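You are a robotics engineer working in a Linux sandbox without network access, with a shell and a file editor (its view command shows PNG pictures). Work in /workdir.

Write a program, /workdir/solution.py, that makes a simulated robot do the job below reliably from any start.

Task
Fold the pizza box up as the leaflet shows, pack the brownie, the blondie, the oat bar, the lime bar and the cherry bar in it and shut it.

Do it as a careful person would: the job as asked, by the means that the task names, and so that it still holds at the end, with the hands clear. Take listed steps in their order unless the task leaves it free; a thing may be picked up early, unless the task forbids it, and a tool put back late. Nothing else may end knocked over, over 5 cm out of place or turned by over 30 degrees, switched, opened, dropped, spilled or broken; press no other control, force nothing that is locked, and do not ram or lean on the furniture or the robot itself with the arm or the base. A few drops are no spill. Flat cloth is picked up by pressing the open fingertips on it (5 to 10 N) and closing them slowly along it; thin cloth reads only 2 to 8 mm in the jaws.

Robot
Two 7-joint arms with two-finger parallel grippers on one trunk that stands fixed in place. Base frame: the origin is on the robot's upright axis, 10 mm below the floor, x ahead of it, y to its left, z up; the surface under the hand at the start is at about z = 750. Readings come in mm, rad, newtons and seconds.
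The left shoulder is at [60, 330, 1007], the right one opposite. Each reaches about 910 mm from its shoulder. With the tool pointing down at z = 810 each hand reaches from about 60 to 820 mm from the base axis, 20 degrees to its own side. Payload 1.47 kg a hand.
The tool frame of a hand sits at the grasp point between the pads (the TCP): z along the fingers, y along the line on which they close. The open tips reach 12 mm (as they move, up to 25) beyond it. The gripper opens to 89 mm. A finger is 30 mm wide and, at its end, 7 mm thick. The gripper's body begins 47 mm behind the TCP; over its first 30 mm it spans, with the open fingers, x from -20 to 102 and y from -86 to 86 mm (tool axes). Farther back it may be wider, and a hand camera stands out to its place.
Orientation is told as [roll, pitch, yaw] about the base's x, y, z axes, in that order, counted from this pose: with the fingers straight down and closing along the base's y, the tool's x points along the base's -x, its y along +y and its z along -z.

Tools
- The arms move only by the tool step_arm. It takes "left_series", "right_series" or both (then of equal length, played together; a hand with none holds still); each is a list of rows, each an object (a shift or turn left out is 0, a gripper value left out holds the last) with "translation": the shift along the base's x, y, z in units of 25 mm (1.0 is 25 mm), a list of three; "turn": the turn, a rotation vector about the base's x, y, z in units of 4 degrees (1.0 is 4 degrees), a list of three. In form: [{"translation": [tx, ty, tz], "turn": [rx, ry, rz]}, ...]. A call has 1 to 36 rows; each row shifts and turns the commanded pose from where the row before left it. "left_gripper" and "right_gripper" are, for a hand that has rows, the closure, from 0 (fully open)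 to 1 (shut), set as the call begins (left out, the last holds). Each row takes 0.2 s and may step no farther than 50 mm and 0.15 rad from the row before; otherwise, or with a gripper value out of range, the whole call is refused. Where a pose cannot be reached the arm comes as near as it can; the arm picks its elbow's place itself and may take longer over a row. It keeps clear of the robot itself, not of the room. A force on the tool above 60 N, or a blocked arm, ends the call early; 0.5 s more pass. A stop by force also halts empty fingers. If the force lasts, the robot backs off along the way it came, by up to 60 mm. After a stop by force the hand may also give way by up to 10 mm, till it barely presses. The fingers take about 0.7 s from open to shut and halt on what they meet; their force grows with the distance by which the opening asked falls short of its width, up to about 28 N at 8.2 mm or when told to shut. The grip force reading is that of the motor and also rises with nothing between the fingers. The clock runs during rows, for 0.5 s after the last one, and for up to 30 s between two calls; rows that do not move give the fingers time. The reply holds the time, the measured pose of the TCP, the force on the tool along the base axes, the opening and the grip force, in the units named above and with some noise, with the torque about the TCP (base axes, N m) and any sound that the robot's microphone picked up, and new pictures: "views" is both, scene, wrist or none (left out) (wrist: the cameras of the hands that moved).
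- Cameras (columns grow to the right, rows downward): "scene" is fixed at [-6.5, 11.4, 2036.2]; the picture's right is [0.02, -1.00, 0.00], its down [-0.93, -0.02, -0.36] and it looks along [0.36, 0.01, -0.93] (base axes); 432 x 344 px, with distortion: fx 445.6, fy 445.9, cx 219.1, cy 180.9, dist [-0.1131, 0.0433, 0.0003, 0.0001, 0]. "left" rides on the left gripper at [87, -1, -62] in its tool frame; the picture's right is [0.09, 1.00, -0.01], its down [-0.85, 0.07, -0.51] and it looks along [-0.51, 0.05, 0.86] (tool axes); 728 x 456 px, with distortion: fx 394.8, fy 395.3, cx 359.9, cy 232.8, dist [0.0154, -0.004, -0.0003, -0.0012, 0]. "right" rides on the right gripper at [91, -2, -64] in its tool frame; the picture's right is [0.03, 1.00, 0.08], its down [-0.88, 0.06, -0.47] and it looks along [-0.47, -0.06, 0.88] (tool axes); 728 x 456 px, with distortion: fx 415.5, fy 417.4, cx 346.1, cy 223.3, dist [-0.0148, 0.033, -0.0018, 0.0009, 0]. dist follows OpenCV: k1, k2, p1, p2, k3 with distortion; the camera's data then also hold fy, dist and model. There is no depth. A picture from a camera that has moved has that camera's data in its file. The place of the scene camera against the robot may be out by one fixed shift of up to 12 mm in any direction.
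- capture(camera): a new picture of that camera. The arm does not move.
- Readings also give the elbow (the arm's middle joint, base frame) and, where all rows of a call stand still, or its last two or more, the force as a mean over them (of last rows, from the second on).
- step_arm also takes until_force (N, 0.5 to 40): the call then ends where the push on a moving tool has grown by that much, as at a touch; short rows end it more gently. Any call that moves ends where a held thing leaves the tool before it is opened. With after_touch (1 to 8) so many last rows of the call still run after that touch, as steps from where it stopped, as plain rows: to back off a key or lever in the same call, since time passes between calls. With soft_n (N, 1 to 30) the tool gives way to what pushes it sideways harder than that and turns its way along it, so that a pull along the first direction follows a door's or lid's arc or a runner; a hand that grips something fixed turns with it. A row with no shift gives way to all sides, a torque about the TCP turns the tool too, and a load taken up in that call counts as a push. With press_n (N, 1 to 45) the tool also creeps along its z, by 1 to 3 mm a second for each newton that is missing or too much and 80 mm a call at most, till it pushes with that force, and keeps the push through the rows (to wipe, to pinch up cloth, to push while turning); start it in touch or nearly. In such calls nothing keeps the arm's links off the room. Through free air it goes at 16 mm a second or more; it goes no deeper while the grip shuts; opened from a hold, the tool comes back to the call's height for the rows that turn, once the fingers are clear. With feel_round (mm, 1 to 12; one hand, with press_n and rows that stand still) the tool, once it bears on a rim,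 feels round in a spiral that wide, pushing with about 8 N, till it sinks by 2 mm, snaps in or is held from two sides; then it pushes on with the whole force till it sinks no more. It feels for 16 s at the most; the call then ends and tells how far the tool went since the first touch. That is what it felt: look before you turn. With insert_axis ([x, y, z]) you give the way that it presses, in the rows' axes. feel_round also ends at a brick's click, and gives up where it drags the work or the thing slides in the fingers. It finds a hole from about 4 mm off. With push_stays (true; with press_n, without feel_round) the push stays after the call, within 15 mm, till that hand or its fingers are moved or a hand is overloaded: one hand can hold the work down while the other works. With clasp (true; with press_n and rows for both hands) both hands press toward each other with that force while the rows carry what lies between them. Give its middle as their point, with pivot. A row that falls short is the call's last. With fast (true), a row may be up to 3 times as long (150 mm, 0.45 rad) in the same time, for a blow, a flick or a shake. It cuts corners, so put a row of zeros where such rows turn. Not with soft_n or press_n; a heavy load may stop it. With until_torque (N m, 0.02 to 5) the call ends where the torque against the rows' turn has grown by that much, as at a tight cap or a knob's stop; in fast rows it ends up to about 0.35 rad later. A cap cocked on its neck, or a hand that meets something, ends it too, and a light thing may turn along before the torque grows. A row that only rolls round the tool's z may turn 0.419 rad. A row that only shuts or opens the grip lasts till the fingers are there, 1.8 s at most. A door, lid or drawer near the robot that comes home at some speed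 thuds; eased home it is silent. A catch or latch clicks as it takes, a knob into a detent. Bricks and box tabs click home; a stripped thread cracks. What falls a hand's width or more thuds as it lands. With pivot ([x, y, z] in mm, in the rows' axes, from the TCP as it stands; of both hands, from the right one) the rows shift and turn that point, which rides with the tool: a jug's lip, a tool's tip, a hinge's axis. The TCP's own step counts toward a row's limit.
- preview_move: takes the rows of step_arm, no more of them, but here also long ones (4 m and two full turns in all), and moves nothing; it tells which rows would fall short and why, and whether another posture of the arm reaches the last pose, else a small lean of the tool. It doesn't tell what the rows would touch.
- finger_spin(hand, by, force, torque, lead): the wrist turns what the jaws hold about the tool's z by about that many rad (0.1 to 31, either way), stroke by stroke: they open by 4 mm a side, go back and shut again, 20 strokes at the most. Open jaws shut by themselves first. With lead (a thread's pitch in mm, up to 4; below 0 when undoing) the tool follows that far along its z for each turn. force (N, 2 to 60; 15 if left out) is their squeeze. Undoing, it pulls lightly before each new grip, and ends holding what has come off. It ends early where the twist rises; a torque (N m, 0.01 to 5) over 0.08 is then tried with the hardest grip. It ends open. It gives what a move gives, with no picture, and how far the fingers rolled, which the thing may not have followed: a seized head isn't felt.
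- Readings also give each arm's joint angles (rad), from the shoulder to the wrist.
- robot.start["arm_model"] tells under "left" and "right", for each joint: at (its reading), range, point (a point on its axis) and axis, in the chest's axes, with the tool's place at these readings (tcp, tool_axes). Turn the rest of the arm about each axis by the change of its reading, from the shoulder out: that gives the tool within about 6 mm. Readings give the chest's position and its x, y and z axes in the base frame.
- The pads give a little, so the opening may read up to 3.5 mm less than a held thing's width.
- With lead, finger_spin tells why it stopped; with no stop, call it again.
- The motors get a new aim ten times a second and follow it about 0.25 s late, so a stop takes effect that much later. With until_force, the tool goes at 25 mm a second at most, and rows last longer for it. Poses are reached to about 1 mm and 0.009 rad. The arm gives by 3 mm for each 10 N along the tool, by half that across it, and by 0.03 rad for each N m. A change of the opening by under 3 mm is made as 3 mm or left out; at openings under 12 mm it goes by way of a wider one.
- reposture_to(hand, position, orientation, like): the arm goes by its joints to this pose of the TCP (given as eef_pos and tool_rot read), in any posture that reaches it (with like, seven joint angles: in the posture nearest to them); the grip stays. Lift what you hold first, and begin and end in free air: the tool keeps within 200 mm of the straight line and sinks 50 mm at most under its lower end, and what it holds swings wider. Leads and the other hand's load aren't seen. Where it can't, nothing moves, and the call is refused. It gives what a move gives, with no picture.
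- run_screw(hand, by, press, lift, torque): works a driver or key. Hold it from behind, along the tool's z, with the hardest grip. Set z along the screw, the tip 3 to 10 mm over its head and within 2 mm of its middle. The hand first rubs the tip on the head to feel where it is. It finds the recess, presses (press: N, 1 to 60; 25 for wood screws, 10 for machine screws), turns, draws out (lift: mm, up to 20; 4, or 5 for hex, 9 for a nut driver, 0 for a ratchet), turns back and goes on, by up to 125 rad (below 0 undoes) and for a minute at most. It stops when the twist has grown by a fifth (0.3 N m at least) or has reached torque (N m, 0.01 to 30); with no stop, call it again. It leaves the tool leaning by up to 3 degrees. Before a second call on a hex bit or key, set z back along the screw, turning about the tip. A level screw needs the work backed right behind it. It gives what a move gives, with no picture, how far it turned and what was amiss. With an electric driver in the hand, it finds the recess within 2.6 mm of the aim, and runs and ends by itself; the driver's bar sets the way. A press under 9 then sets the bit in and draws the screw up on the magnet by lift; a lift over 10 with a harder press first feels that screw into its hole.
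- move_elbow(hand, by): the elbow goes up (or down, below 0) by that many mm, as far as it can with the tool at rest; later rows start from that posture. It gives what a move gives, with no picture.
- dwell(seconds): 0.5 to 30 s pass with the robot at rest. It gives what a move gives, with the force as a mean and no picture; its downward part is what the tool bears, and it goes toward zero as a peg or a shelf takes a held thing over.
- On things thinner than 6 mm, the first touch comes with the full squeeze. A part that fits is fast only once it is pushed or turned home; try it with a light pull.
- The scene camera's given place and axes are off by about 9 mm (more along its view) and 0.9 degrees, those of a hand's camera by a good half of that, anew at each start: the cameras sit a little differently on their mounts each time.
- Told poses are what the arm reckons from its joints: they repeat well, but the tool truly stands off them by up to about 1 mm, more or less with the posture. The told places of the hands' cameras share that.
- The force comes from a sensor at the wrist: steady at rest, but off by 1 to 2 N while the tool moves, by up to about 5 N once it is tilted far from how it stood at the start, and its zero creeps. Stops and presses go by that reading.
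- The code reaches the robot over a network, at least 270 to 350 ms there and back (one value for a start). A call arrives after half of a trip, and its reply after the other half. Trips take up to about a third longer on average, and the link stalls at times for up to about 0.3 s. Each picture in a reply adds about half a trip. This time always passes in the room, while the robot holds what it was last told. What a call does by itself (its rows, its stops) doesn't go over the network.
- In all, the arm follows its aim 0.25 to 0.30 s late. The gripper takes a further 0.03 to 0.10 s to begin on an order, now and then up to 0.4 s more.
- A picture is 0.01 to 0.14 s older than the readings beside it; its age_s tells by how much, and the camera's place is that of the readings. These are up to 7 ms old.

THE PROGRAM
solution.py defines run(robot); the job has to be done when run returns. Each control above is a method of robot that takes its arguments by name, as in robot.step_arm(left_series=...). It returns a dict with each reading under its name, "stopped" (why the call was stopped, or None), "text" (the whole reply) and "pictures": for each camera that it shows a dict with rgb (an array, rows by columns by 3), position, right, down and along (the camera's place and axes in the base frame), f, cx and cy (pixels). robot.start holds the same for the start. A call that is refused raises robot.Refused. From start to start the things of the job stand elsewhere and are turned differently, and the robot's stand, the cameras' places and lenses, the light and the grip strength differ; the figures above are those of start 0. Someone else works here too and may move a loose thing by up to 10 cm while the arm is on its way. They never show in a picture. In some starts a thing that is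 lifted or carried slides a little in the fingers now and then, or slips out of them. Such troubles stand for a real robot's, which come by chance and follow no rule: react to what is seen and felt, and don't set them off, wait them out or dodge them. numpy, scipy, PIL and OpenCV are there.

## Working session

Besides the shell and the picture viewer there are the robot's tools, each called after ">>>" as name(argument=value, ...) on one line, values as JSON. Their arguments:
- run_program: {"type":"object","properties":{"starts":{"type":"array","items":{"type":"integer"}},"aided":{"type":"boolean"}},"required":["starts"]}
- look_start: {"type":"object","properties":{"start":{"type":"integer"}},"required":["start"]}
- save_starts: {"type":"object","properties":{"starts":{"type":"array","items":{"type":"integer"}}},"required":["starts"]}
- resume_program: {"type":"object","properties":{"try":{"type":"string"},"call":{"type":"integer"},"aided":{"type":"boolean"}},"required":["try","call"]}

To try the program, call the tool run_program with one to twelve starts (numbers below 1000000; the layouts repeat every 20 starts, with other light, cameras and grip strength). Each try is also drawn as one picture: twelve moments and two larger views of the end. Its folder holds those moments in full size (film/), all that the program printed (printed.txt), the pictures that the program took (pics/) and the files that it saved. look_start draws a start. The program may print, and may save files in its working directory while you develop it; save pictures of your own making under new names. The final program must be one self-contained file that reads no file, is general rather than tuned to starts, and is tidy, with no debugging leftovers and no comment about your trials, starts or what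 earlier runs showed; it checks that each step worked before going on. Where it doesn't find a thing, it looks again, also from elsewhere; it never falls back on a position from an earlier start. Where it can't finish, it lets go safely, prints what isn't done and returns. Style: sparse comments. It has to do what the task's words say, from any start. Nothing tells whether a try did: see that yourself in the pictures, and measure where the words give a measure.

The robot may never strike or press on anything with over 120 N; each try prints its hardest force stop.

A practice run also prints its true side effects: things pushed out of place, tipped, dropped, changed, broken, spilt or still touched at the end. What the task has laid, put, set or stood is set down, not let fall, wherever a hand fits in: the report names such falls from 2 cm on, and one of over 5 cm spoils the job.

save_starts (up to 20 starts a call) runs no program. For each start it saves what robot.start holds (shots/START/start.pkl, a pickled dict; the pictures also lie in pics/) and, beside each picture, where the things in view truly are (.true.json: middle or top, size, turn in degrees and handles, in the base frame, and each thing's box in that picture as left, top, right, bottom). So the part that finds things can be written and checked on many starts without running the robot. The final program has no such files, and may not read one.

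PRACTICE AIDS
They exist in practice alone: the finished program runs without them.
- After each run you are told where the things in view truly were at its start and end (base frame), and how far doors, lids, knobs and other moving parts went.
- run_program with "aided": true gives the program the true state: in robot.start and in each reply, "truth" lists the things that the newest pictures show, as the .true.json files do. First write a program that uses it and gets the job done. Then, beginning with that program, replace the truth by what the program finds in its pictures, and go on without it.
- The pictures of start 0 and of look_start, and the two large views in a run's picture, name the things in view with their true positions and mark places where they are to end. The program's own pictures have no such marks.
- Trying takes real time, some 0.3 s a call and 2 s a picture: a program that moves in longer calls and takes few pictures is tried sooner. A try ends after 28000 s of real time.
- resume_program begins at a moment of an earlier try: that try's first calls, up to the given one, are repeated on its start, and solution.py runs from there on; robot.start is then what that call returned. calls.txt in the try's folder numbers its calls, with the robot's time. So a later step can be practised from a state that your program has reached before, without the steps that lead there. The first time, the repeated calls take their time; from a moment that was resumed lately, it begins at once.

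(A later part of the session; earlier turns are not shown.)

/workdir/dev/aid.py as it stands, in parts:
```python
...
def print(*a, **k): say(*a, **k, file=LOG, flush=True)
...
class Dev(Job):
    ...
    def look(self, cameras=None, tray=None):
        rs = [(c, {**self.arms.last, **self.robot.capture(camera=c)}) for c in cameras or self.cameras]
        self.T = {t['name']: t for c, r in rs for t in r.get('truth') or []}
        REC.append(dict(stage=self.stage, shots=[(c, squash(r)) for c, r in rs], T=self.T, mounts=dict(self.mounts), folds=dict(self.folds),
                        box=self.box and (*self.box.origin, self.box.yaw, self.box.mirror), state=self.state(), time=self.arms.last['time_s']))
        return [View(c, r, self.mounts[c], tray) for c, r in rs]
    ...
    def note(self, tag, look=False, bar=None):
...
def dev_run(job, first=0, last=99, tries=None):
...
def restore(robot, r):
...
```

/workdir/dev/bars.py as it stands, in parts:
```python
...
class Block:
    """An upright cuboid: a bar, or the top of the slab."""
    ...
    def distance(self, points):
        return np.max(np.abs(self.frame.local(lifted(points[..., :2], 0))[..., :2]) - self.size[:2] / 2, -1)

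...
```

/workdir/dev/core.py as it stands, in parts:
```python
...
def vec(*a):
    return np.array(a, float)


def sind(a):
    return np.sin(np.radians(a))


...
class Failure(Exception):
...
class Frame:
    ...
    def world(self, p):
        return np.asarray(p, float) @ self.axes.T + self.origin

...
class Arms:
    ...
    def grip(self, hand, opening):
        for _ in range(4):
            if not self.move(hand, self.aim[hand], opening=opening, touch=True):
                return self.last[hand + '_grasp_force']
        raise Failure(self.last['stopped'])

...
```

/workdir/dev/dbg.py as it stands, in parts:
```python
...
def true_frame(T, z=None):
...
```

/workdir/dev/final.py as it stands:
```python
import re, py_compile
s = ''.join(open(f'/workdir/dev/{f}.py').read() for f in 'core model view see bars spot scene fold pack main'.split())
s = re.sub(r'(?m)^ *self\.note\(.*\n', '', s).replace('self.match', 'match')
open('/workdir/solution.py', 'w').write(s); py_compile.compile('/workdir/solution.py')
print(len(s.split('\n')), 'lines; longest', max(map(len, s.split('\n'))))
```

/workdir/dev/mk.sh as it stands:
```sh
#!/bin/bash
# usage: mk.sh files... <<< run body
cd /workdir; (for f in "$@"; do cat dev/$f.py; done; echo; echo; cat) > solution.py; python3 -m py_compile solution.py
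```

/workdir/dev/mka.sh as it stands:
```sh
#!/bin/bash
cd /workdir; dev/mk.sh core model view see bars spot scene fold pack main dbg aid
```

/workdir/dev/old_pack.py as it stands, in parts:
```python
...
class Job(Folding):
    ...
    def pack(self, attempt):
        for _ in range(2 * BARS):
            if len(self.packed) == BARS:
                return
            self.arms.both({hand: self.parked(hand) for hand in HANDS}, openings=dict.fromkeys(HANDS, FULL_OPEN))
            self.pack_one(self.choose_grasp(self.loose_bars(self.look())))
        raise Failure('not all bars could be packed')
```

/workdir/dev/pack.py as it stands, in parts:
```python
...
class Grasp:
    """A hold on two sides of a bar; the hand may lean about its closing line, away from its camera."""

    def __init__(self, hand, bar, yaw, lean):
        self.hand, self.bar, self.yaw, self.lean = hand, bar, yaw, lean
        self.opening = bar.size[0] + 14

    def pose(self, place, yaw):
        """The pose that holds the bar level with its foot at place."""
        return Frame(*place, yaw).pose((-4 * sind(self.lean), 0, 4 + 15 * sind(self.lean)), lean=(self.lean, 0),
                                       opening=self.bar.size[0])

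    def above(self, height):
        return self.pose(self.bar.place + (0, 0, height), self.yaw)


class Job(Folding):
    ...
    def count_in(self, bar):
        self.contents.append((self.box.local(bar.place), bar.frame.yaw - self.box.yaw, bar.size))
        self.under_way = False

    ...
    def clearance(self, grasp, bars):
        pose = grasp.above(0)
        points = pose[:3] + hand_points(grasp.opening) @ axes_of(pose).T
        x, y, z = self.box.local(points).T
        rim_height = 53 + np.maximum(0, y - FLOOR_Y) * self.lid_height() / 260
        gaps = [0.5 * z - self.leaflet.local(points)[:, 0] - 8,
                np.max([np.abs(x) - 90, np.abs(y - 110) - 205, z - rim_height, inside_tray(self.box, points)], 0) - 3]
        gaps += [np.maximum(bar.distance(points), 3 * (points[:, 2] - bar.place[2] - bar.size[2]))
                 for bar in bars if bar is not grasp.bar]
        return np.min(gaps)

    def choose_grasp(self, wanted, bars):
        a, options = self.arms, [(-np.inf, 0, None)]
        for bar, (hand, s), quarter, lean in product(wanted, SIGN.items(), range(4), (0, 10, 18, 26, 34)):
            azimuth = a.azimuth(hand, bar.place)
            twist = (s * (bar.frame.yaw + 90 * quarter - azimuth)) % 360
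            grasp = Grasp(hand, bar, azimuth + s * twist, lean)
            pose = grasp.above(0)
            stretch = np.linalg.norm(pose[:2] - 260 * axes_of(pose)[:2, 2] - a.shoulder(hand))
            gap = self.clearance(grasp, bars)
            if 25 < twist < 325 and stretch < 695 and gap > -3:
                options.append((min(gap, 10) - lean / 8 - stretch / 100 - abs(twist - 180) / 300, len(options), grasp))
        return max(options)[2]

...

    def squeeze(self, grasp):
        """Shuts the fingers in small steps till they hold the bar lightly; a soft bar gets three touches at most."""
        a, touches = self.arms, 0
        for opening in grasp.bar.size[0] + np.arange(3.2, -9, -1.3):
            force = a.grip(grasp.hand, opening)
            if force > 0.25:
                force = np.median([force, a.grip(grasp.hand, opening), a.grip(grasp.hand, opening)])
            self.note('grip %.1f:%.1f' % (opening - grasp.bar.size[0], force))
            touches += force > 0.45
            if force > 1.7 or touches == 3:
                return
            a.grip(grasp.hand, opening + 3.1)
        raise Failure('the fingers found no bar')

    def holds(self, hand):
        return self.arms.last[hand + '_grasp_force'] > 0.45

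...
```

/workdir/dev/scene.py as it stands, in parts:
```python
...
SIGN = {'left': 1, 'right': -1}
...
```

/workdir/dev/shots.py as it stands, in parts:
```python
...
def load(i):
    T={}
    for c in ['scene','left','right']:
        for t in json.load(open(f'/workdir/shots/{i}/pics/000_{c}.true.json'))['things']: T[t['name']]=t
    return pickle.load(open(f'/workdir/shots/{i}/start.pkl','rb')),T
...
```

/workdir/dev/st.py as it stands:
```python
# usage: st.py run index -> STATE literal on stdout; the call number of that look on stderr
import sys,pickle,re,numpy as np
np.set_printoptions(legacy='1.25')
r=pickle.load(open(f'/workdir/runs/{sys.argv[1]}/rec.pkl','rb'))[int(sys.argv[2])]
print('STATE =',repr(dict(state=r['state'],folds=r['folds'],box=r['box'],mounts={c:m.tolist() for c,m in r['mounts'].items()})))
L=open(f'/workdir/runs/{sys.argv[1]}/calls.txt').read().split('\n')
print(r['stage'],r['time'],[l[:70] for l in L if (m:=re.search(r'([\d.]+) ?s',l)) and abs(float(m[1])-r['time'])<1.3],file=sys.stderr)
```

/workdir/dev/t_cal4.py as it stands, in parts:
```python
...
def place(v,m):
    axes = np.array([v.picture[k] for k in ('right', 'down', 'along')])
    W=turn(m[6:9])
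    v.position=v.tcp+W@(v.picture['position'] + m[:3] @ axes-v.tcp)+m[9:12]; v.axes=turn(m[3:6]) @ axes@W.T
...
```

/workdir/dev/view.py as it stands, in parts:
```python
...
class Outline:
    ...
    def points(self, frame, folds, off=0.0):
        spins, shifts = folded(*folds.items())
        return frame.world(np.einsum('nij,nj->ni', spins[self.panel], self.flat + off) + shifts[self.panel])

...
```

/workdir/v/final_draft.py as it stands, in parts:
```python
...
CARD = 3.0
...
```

>>> resume_program(try="137_start128", call=413, aided=true)

```text
start 128: the program ran to its end; ended at 1231 s after 154 calls; force stops 0; side effects: none; picture: runs/153_start128/film.png
truly, at the start (base frame, mm): pizza box middle [389.0, 18.0, 747.0], turned 9.0 degrees; brownie middle [636.0, 197.0, 770.0], turned -163.0 degrees; pizza box inside top [389.0, 20.0, 748.0], turned 9.0 degrees; blondie middle [626.0, 115.0, 769.0], turned -54.0 degrees; oat bar middle [604.0, 22.0, 769.0], turned -64.0 degrees; lime bar middle [595.0, -48.0, 769.0], turned 94.0 degrees; cherry bar middle [575.0, -156.0, 769.0], turned 154.0 degrees; pizza box right front ear middle [517.0, -80.0, 747.0], turned to -0.0 degrees (shut 90.0, open 0.0); pizza box right back ear middle [480.0, 149.0, 747.0], turned to 0.0 degrees (shut 90.0, open 0.0); pizza box back wall middle [371.0, 133.0, 747.0], turned to -0.0 degrees (shut 90.0, open 0.0); pizza box inner wall middle [416.0, -150.0, 747.0], turned to 0.0 degrees (shut 90.0, open 0.0); box leaflet middle [783.0, -23.0, 878.0], turned -94.0 degrees; pizza box right lid wing middle [453.0, 261.0, 747.0], turned to 0.0 degrees (shut 90.0, open 0.0); pizza box lid middle [354.0, 242.0, 747.0], turned to 0.0 degrees (shut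 90.0, open 0.0); pizza box wall top middle [411.0, -123.0, 747.0], turned to -0.0 degrees (shut 90.0, open 0.0); pizza box right side middle [498.0, 36.0, 747.0], turned to 0.0 degrees (shut 90.0, open 0.0)
truly, at the end (base frame, mm): pizza box middle [375.0, -46.0, 747.0], turned -3.0 degrees; brownie middle [637.0, 196.0, 770.0], turned -163.0 degrees; pizza box inside top [375.0, -44.0, 748.0], turned -3.0 degrees; blondie middle [626.0, 115.0, 769.0], turned -54.0 degrees; oat bar middle [604.0, 22.0, 769.0], turned -64.0 degrees; lime bar middle [595.0, -48.0, 769.0], turned 94.0 degrees; cherry bar middle [343.0, -37.0, 759.0], turned -3.0 degrees; pizza box right lid wing middle [466.0, 171.0, 794.0], turned to 100.3 degrees (shut 90.0, open 0.0); marble slab middle [609.0, 22.0, 752.0], turned -99.0 degrees; pizza box lid flap middle [393.0, 269.0, 814.0], turned to 51.3 degrees (shut 90.0, open 0.0); box leaflet middle [783.0, -23.0, 878.0], turned -94.0 degrees; pizza box lid middle [388.0, 177.0, 776.0], turned to 4.7 degrees (shut 90.0, open 0.0); pizza box right back ear middle [439.0, 37.0, 770.0], turned to 93.5 degrees (shut 90.0, open 0.0); pizza box back wall middle [382.0, 69.0, 751.0], turned to 9.3 degrees (shut 90.0, open 0.0); pizza box right side middle [461.0, -51.0, 771.0], turned to 91.5 degrees (shut 90.0, open 0.0); pizza box left lid wing middle [309.0, 180.0, 794.0], turned to 100.0 degrees (shut 90.0, open 0.0)
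truly, parts that move: pizza box right front ear turns from 90 (shut) to 0 (open) degrees: -0 at the start, -0 to -0 on the way, -0 at the end; pizza box right back ear turns from 90 (shut) to 0 (open) degrees: 0 at the start, 0 to 93.5 on the way, 93.5 at the end; pizza box back wall turns from 90 (shut) to 0 (open) degrees: -0 at the start, -0 to 9.3 on the way, 9.3 at the end; pizza box inner wall turns from 90 (shut) to 0 (open) degrees: 0 at the start, 0 to 0 on the way, 0 at the end; pizza box right lid wing turns from 90 (shut) to 0 (open) degrees: 0 at the start, 0 to 100.3 on the way, 100.3 at the end; pizza box lid turns from 90 (shut) to 0 (open) degrees: 0 at the start, 0 to 4.7 on the way, 4.7 at the end; pizza box wall top turns from 90 (shut) to 0 (open) degrees: -0 at the start, -0 to -0 on the way, -0 at the end; pizza box right side turns from 90 (shut) to 0 (open) degrees: 0 at the start, 0 to 91.5 on the way, 91.5 at the end
7 6.2 [2.3, 2.0, 1.7, 2.4, 1.8]  [0.0, 0.0, 0.0] -1.01 1.8
6.5 5.4 [1.9, 2.1, 1.8, 2.2, 1.8]  [-1.0, 0.0, 0.0] -0.81 1.2
6 4.9 [1.8, 1.3, 1.7, 1.9, 1.5]  [0.0, 0.0, 0.0] -0.89 1.1
5.5 4.9 [1.4, 0.6, 1.1, 0.9, 1.0]  [-6.0, -10.0, -10.0] -0.34 0.5
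5 4.6 [1.0, 1.4, 1.0, 1.6, 1.3] stop [-9.0, -10.0, -10.0] -0.27 1.1
4.5 4.6 [1.0, 0.6, 0.7, 1.0, 0.6] stop [-10.0, -10.0, -10.0] 0.51 0.3
4 4.1 [0.7, 0.4, 0.6, 0.5, 0.8] stop [-10.0, -10.0, -10.0] 0.37 0.4
3.5 3.1 [0.7, 0.6, 0.9, 0.5, 1.0]  [-10.0, -10.0, -10.0] 0.01 0.4
3 2.5 [0.8, 0.9, 0.6, 0.5, 0.6]  [-10.0, -10.0, -10.0] -0.1 0.5
7 6.2 [1.8, 1.8, 1.6, 0.8, 0.7]  [0.0, -10.0, -10.0] -0.44 0.7
```

```bash
cd /workdir; cp dev/pack.py dev/old_pack5.py; python3 - <<'EOF'
p='/workdir/dev/pack.py'; s=open(p).read()
def rep(a,b):
    global s
    assert s.count(a)==1,a
    s=s.replace(a,b)
rep('''    """A hold on two sides of a bar; the hand may lean about its closing line, away from its camera."""

    def __init__(self, hand, bar, yaw, lean):
        self.hand, self.bar, self.yaw, self.lean = hand, bar, yaw, lean
''','''    """A hold on two sides of a bar, with the fingertips at a height over its foot; the hand may lean away from its camera."""

    def __init__(self, hand, bar, yaw, lean, height):
        self.hand, self.bar, self.yaw, self.lean, self.height = hand, bar, yaw, lean, height
''')
rep('''(-4 * sind(self.lean), 0, 4 + 15 * sind(self.lean)), lean=(self.lean, 0),
                                       opening''','''(-4 * sind(self.lean), 0, self.height + 15 * sind(self.lean)),
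                                       lean=(self.lean, 0), opening''')
rep('''        gaps += [np.maximum(bar.distance(points), 3 * (points[:, 2] - bar.place[2] - bar.size[2]))
                 for bar in bars if bar is not grasp.bar]''','''        gaps += [np.maximum(block.distance(points), 3 * (points[:, 2] - block.place[2] - block.size[2]))
                 for block in (self.slab, *bars) if block is not grasp.bar]''')
rep('''        for bar, (hand, s), quarter, lean in product(wanted, SIGN.items(), range(4), (0, 10, 18, 26, 34)):''',
'''        for bar, (hand, s), quarter, lean, height in product(wanted, SIGN.items(), range(4), (0, 10, 18, 26, 34), (4, 14)):''')
rep('Grasp(hand, bar, azimuth + s * twist, lean)','Grasp(hand, bar, azimuth + s * twist, lean, height)')
rep('min(gap, 10) - lean / 8 - stretch / 100','min(gap, 10) - height - lean / 8 - stretch / 100')
i=s.index('    def squeeze'); j=s.index('    def holds')
s=s[:i]+'''    def squeeze(self, grasp):
        """Shuts the fingers just far enough to carry the bar; they make a small step only by way of a wider opening."""
        a = self.arms
        for opening in grasp.bar.size[0] - vec(0.8, 2.4, 4, 5.5):
            a.grip(grasp.hand, opening + 6)
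            force = np.median([a.grip(grasp.hand, opening) for _ in range(4)][1:])
            self.note('grip %.1f:%.1f' % (opening - grasp.bar.size[0], force))
            if force > 1.75:
                return
        if not self.holds(grasp.hand):
            raise Failure('the fingers found no bar')

'''+s[j:]
open(p,'w').write(s)
EOF
python3 - <<'EOF'
import pickle
R=pickle.load(open('/workdir/runs/125_start5/rec.pkl','rb')); print(R[26]['folds'], R[26]['state']['springy'])
R=pickle.load(open('/workdir/runs/151_start128/rec.pkl','rb')); print([(i,r['state']['goal'] is not None) for i,r in enumerate(R)])
EOF
grep -n "def recover" -A32 dev/scene.py; grep -n "def lift" -A14 dev/scene.py
```

```text
{'floor': 0, 'front': 90, 'top': 90, 'inner': 90, 'back': np.float64(7.8955531930124305), 'lid': np.float64(5.870478830656008), 'flap': np.float64(50.00962160090778), 'near side': 92, 'near front ear': 95, 'near back ear': 95, 'near wing': 101, 'far side': 92, 'far front ear': 95, 'far back ear': 95, 'far wing': 101} ['back']
[(0, False), (1, False), (2, False), (3, False), (4, True), (5, True), (6, True), (7, True), (8, True), (9, True)]
42:    def recover(self, attempt):
43-        self.withdraw()
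44-        if self.goal:
45-            self.overview(attempt)
46-            self.locate(*self.springy)
47-
48-    def find_blank(self, views):
49-        fits = []
50-        for mirror in (1, -1):
51-            mounts = dict.fromkeys(HANDS, AS_GIVEN)
52-            for view in views:
53-                view.correct(mounts[view.camera])
54-            fits.append(fit_box(views, guess_box(views, 742, mirror, {}), {}, reach=25, mounts=mounts, level=True))
55-        frame, _, outlines = max(fits, key=lambda fit: agreement(fit[2]))
56-        if agreement(outlines) < 0.65:
57-            raise Failure('the flat box is not to be seen')
58-        self.box = frame
59-        self.front, self.rear = HANDS[::-frame.mirror]
60-
61-    def feel_table(self):
62-        a, F, levels = self.arms, self.box, []
63-        for hand, y, yaw in ((self.front, -20, -270), (self.rear, 240, 270)):
64-            a.move(hand, F.pose((0, y, 150), yaw), F.pose((0, y, 30), yaw), step=25)
65-            if not a.move(hand, F.pose((0, y, -15), yaw), step=1.5, touch=True, until_force=3):
66-                raise Failure('the table is not where it was seen')
67-            levels.append(a.tip(hand)[2] - CARD + 0.3)
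68-            a.move(hand, F.pose((0, y, 150), yaw))
69-        if np.ptp(levels) > 3:
70-            raise Failure('the hands felt the table at different heights')
71-        F.origin[2] = a.level = np.mean(levels)
72-
73-    def survey(self, attempt):
74-        """Views the blank from four sides, which also shows how the cameras sit, and feels the table's height."""
```

```bash
cd /workdir && sed -i 's|min(gap, 10) - height - lean / 8 - stretch / 100 - abs(twist - 180) / 300, len(options), grasp))|merit, len(options), grasp))|; s|^\( *\)options.append((merit, len(options), grasp))|\1merit = min(gap, 10) - height / 2 - lean / 8 - stretch / 100 - abs(twist - 180) / 300\n&|' dev/pack.py && sed -n 72,88p dev/pack.py && cat > dev/at_128.txt <<'EOF'
def run(robot):
    j = restore(robot, STATE); a = j.arms
    z = j.box.origin[2]
    j.look(); j.box = true_frame(j.T, z); j.springy = ['back']
    j.folds.update({'near side': 92, 'far side': 92, 'front': 90, 'top': 90, 'inner': 90, 'near wing': 101, 'far wing': 101, 'back': 9, 'lid': 5, 'flap': 51,
                    'near back ear': 95, 'far back ear': 95, 'near front ear': 95, 'far front ear': 95})
    j.count_in(Block(*j.box.world((-31, 5, CARD)), j.box.yaw, (44.5, 44.5, 22)))
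    dev_run(j, 11, 99, 5)
EOF
(python3 dev/st.py 151_start128 5; cat dev/at_128.txt) | dev/mka.sh
```

```text
    def newcomer(self, hand):
        """Looks into the box from above for a bar that isn't counted yet."""
        a = self.arms
        a.both({**WATCH, hand: Frame(*self.box.origin, a.aim[hand][5]).pose((35, 0, 200), lean=(20, 0))})
        self.glance()
        return bar_in_tray(*self.look([hand]), self.box, self.packed)

    def clearance(self, grasp, bars):
        pose = grasp.above(0)
        points = pose[:3] + hand_points(grasp.opening) @ axes_of(pose).T
        x, y, z = self.box.local(points).T
        rim_height = 53 + np.maximum(0, y - FLOOR_Y) * self.lid_height() / 260
        gaps = [0.5 * z - self.leaflet.local(points)[:, 0] - 8,
                np.max([np.abs(x) - 90, np.abs(y - 110) - 205, z - rim_height, inside_tray(self.box, points)], 0) - 3]
        gaps += [np.maximum(block.distance(points), 3 * (points[:, 2] - block.place[2] - block.size[2]))
                 for block in (self.slab, *bars) if block is not grasp.bar] 77.2 ['30 77.2 s step_arm', '31 77.5 s capture', '32 78.0 s capture', '33 78.5 s capture']
```

>>> resume_program(try="137_start128", call=428, aided=true)

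```text
start 128: the program ran to its end; ended at 1262 s after 209 calls; force stops 0; side effects: none; picture: runs/154_start128/film.png
truly, at the start (base frame, mm): pizza box middle [389.0, 18.0, 747.0], turned 9.0 degrees; brownie middle [636.0, 197.0, 770.0], turned -163.0 degrees; pizza box inside top [389.0, 20.0, 748.0], turned 9.0 degrees; blondie middle [626.0, 115.0, 769.0], turned -54.0 degrees; oat bar middle [604.0, 22.0, 769.0], turned -64.0 degrees; lime bar middle [595.0, -48.0, 769.0], turned 94.0 degrees; cherry bar middle [575.0, -156.0, 769.0], turned 154.0 degrees; pizza box right front ear middle [517.0, -80.0, 747.0], turned to -0.0 degrees (shut 90.0, open 0.0); pizza box right back ear middle [480.0, 149.0, 747.0], turned to 0.0 degrees (shut 90.0, open 0.0); pizza box back wall middle [371.0, 133.0, 747.0], turned to -0.0 degrees (shut 90.0, open 0.0); pizza box inner wall middle [416.0, -150.0, 747.0], turned to 0.0 degrees (shut 90.0, open 0.0); box leaflet middle [783.0, -23.0, 878.0], turned -94.0 degrees; pizza box right lid wing middle [453.0, 261.0, 747.0], turned to 0.0 degrees (shut 90.0, open 0.0); pizza box lid middle [354.0, 242.0, 747.0], turned to 0.0 degrees (shut 90.0, open 0.0); pizza box wall top middle [411.0, -123.0, 747.0], turned to -0.0 degrees (shut 90.0, open 0.0); pizza box right side middle [498.0, 36.0, 747.0], turned to 0.0 degrees (shut 90.0, open 0.0)
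truly, at the end (base frame, mm): pizza box middle [375.0, -37.0, 747.0], turned -3.0 degrees; pizza box inside top [375.0, -35.0, 748.0], turned -3.0 degrees; pizza box wall top middle [370.0, -126.0, 795.0], turned to 93.8 degrees (shut 90.0, open 0.0); pizza box front wall middle [370.0, -129.0, 771.0], turned to 89.4 degrees (shut 90.0, open 0.0); pizza box inner wall middle [370.0, -122.0, 771.0], turned to 85.3 degrees (shut 90.0, open 0.0); pizza box lid flap middle [370.0, -117.0, 769.0], turned to 85.0 degrees (shut 90.0, open 0.0); pizza box lid middle [375.0, -30.0, 792.0], turned to 94.6 degrees (shut 90.0, open 0.0); pizza box left lid wing middle [296.0, -29.0, 773.0], turned to 98.8 degrees (shut 90.0, open 0.0); pizza box left side middle [289.0, -33.0, 771.0], turned to 91.5 degrees (shut 90.0, open 0.0); pizza box right lid wing middle [454.0, -37.0, 773.0], turned to 99.1 degrees (shut 90.0, open 0.0); pizza box right side middle [460.0, -42.0, 771.0], turned to 91.5 degrees (shut 90.0, open 0.0); pizza box back wall middle [379.0, 55.0, 771.0], turned to 87.5 degrees (shut 90.0, open 0.0); marble slab middle [609.0, 21.0, 752.0], turned -99.0 degrees; spouted juice bowl middle [543.0, -495.0, 774.0], turned -41.0 degrees
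truly, parts that move: pizza box right front ear turns from 90 (shut) to 0 (open) degrees: -0 at the start, -0 to 89.6 on the way, 89.6 at the end; pizza box right back ear turns from 90 (shut) to 0 (open) degrees: 0 at the start, 0 to 93.5 on the way, 89.9 at the end; pizza box back wall turns from 90 (shut) to 0 (open) degrees: -0 at the start, -0 to 90.7 on the way, 87.5 at the end; pizza box inner wall turns from 90 (shut) to 0 (open) degrees: 0 at the start, 0 to 85.3 on the way, 85.3 at the end; pizza box right lid wing turns from 90 (shut) to 0 (open) degrees: 0 at the start, 0 to 100.3 on the way, 99.1 at the end; pizza box lid turns from 90 (shut) to 0 (open) degrees: 0 at the start, 0 to 94.6 on the way, 94.6 at the end; pizza box wall top turns from 90 (shut) to 0 (open) degrees: -0 at the start, -0 to 94.1 on the way, 93.8 at the end; pizza box right side turns from 90 (shut) to 0 (open) degrees: 0 at the start, 0 to 91.5 on the way, 91.5 at the end
DONE
```

```bash
cd /workdir && grep -E "hover|grip|packed|UNSEEN|FAILED|^ +set" runs/154_start128/log.txt | sed 's/ *L[0-9]* t=.*//; s/array//g' | cut -c1-150; grep -n "merit" -B3 -A2 dev/pack.py
```

```text
  hover [242.  173.6  12. ] q 0.76 ('blondie', ([-0.1, -0.3]), 0, ([-1.1, -1.4]))
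   grip -0.8:1.4   grip -2.4:3.7
  set [30.3  4.5  7.1] F[-1  0  0]  
  packed [29.  4.  3.] q 0.00 ('blondie', ([-2. , -0.7]), 1, ([1., 1.]))
  hover [221.4   9.4  12. ] q 0.77 ('lime bar', ([ 0.2, -0.4]), 0, ([-1.3, -1.1]))
   grip -0.8:2.6
  set [-30.5 -46.8   6.7] F[0 0 0]  
  packed [-31. -45.   3.] q 0.00 ('lime bar', ([-0.1,  0.8]), -1, ([0., 0.]))
  hover [226.6  80.2  12. ] q 0.75 ('oat bar', ([0.8, 0.1]), 0, ([-2.5, -1.7]))
   grip -0.8:4.8
  set [ 30.7 -47.    7.2] F[-1  0  0]  
  packed [ 30. -47.   3.] q 0.00 ('oat bar', ([-1.2,  0.2]), -1, ([2., 0.]))
  hover [155.2  46.5   0. ] q 0.86 ('brownie', ([ 0.4, -0.6]), 1, ([-2.8, -2. ]))
   grip -0.8:0.8   grip -2.4:1.2   grip -4.0:2.2
  set [ 0.  59.4 12. ] F[ 0  0 -1]  
  packed [ 1. 59.  3.] q 0.00 ('brownie', ([ 1.3, -0.6]), -1, ([-1., -1.]))
98-            stretch = np.linalg.norm(pose[:2] - 260 * axes_of(pose)[:2, 2] - a.shoulder(hand))
99-            gap = self.clearance(grasp, bars)
100-            if 25 < twist < 325 and stretch < 695 and gap > -3:
101:                merit = min(gap, 10) - height / 2 - lean / 8 - stretch / 100 - abs(twist - 180) / 300
102:                options.append((merit, len(options), grasp))
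103-        return max(options)[2]
104-
```

```bash
cd /workdir; sed -i 's/(0, 10, 18, 26, 34), (4, 14))/(0, 10, 18, 26, 34), (14,))/; s/dev_run(j, 11, 99, 5)/dev_run(j, 11, 14, 2)/' solution.py && grep -c "(14,)" solution.py
```

```text
1
```

>>> resume_program(try="137_start128", call=428, aided=true)

```text
start 128: the program ran to its end; ended at 1149 s after 145 calls; force stops 0; side effects: none; picture: runs/155_start128/film.png
truly, at the start (base frame, mm): pizza box middle [389.0, 18.0, 747.0], turned 9.0 degrees; brownie middle [636.0, 197.0, 770.0], turned -163.0 degrees; pizza box inside top [389.0, 20.0, 748.0], turned 9.0 degrees; blondie middle [626.0, 115.0, 769.0], turned -54.0 degrees; oat bar middle [604.0, 22.0, 769.0], turned -64.0 degrees; lime bar middle [595.0, -48.0, 769.0], turned 94.0 degrees; cherry bar middle [575.0, -156.0, 769.0], turned 154.0 degrees; pizza box right front ear middle [517.0, -80.0, 747.0], turned to -0.0 degrees (shut 90.0, open 0.0); pizza box right back ear middle [480.0, 149.0, 747.0], turned to 0.0 degrees (shut 90.0, open 0.0); pizza box back wall middle [371.0, 133.0, 747.0], turned to -0.0 degrees (shut 90.0, open 0.0); pizza box inner wall middle [416.0, -150.0, 747.0], turned to 0.0 degrees (shut 90.0, open 0.0); box leaflet middle [783.0, -23.0, 878.0], turned -94.0 degrees; pizza box right lid wing middle [453.0, 261.0, 747.0], turned to 0.0 degrees (shut 90.0, open 0.0); pizza box lid middle [354.0, 242.0, 747.0], turned to 0.0 degrees (shut 90.0, open 0.0); pizza box wall top middle [411.0, -123.0, 747.0], turned to -0.0 degrees (shut 90.0, open 0.0); pizza box right side middle [498.0, 36.0, 747.0], turned to 0.0 degrees (shut 90.0, open 0.0)
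truly, at the end (base frame, mm): pizza box middle [374.0, -46.0, 747.0], turned -3.0 degrees; brownie middle [405.0, -39.0, 760.0], turned 176.0 degrees; pizza box inside top [375.0, -44.0, 748.0], turned -3.0 degrees; blondie middle [340.0, -90.0, 759.0], turned -93.0 degrees; oat bar middle [377.0, 14.0, 759.0], turned -93.0 degrees; lime bar middle [401.0, -92.0, 759.0], turned -93.0 degrees; cherry bar middle [341.0, -37.0, 759.0], turned -4.0 degrees; pizza box left back ear middle [320.0, 42.0, 770.0], turned to 96.7 degrees (shut 90.0, open 0.0); pizza box right back ear middle [438.0, 37.0, 770.0], turned to 93.5 degrees (shut 90.0, open 0.0); pizza box wall top middle [369.0, -134.0, 795.0], turned to 94.1 degrees (shut 90.0, open 0.0); pizza box left side middle [289.0, -41.0, 771.0], turned to 91.5 degrees (shut 90.0, open 0.0); pizza box right side middle [460.0, -51.0, 771.0], turned to 91.5 degrees (shut 90.0, open 0.0); pizza box back wall middle [381.0, 69.0, 751.0], turned to 9.3 degrees (shut 90.0, open 0.0); pizza box inner wall middle [370.0, -130.0, 771.0], turned to 85.0 degrees (shut 90.0, open 0.0); pizza box front wall middle [369.0, -138.0, 771.0], turned to 89.4 degrees (shut 90.0, open 0.0); pizza box left lid wing middle [309.0, 180.0, 794.0], turned to 100.0 degrees (shut 90.0, open 0.0)
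truly, parts that move: pizza box right front ear turns from 90 (shut) to 0 (open) degrees: -0 at the start, -0 to 89.6 on the way, 89.6 at the end; pizza box right back ear turns from 90 (shut) to 0 (open) degrees: 0 at the start, 0 to 93.5 on the way, 93.5 at the end; pizza box back wall turns from 90 (shut) to 0 (open) degrees: -0 at the start, -0 to 9.3 on the way, 9.3 at the end; pizza box inner wall turns from 90 (shut) to 0 (open) degrees: 0 at the start, 0 to 85 on the way, 85 at the end; pizza box right lid wing turns from 90 (shut) to 0 (open) degrees: 0 at the start, 0 to 100.3 on the way, 100.3 at the end; pizza box lid turns from 90 (shut) to 0 (open) degrees: 0 at the start, 0 to 4.7 on the way, 4.7 at the end; pizza box wall top turns from 90 (shut) to 0 (open) degrees: -0 at the start, -0 to 94.1 on the way, 94.1 at the end; pizza box right side turns from 90 (shut) to 0 (open) degrees: 0 at the start, 0 to 91.5 on the way, 91.5 at the end
DONE
```

```bash
cd /workdir && python3 dev/final.py && cp solution.py dev/final_156.py && python3 -m py_compile solution.py && wc -l solution.py && diff dev/final_136.py solution.py
```

```text
1659 lines; longest 137
1658 solution.py
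1452c1452
<     """A hold on two sides of a bar; the hand may lean about its closing line, away from its camera."""
---
>     """A hold on two sides of a bar, with the fingertips at a height over its foot; the hand may lean away from its camera."""
1454,1455c1454,1455
<     def __init__(self, hand, bar, yaw, lean):
<         self.hand, self.bar, self.yaw, self.lean = hand, bar, yaw, lean
---
>     def __init__(self, hand, bar, yaw, lean, height):
>         self.hand, self.bar, self.yaw, self.lean, self.height = hand, bar, yaw, lean, height
1460,1461c1460,1461
<         return Frame(*place, yaw).pose((-4 * sind(self.lean), 0, 4 + 15 * sind(self.lean)), lean=(self.lean, 0),
<                                        opening=self.bar.size[0])
---
>         return Frame(*place, yaw).pose((-4 * sind(self.lean), 0, self.height + 15 * sind(self.lean)),
>                                        lean=(self.lean, 0), opening=self.bar.size[0])
1521,1522c1521,1522
<         gaps += [np.maximum(bar.distance(points), 3 * (points[:, 2] - bar.place[2] - bar.size[2]))
<                  for bar in bars if bar is not grasp.bar]
---
>         gaps += [np.maximum(block.distance(points), 3 * (points[:, 2] - block.place[2] - block.size[2]))
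>                  for block in (self.slab, *bars) if block is not grasp.bar]
1527c1527
<         for bar, (hand, s), quarter, lean in product(wanted, SIGN.items(), range(4), (0, 10, 18, 26, 34)):
---
>         for bar, (hand, s), quarter, lean, height in product(wanted, SIGN.items(), range(4), (0, 10, 18, 26, 34), (4, 14)):
1530c1530
<             grasp = Grasp(hand, bar, azimuth + s * twist, lean)
---
>             grasp = Grasp(hand, bar, azimuth + s * twist, lean, height)
1535c1535,1536
<                 options.append((min(gap, 10) - lean / 8 - stretch / 100 - abs(twist - 180) / 300, len(options), grasp))
---
>                 merit = min(gap, 10) - height / 2 - lean / 8 - stretch / 100 - abs(twist - 180) / 300
>                 options.append((merit, len(options), grasp))
1550,1557c1551,1556
<         """Shuts the fingers in small steps till they hold the bar lightly; a soft bar gets three touches at most."""
<         a, touches = self.arms, 0
<         for opening in grasp.bar.size[0] + np.arange(3.2, -9, -1.3):
<             force = a.grip(grasp.hand, opening)
<             if force > 0.25:
<                 force = np.median([force, a.grip(grasp.hand, opening), a.grip(grasp.hand, opening)])
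<             touches += force > 0.45
<             if force > 1.7 or touches == 3:
---
>         """Shuts the fingers just far enough to carry the bar; they make a small step only by way of a wider opening."""
>         a = self.arms
>         for opening in grasp.bar.size[0] - vec(0.8, 2.4, 4, 5.5):
>             a.grip(grasp.hand, opening + 6)
>             force = np.median([a.grip(grasp.hand, opening) for _ in range(4)][1:])
>             if force > 1.75:
1559,1560c1558,1559
<             a.grip(grasp.hand, opening + 3.1)
<         raise Failure('the fingers found no bar')
---
>         if not self.holds(grasp.hand):
>             raise Failure('the fingers found no bar')
```

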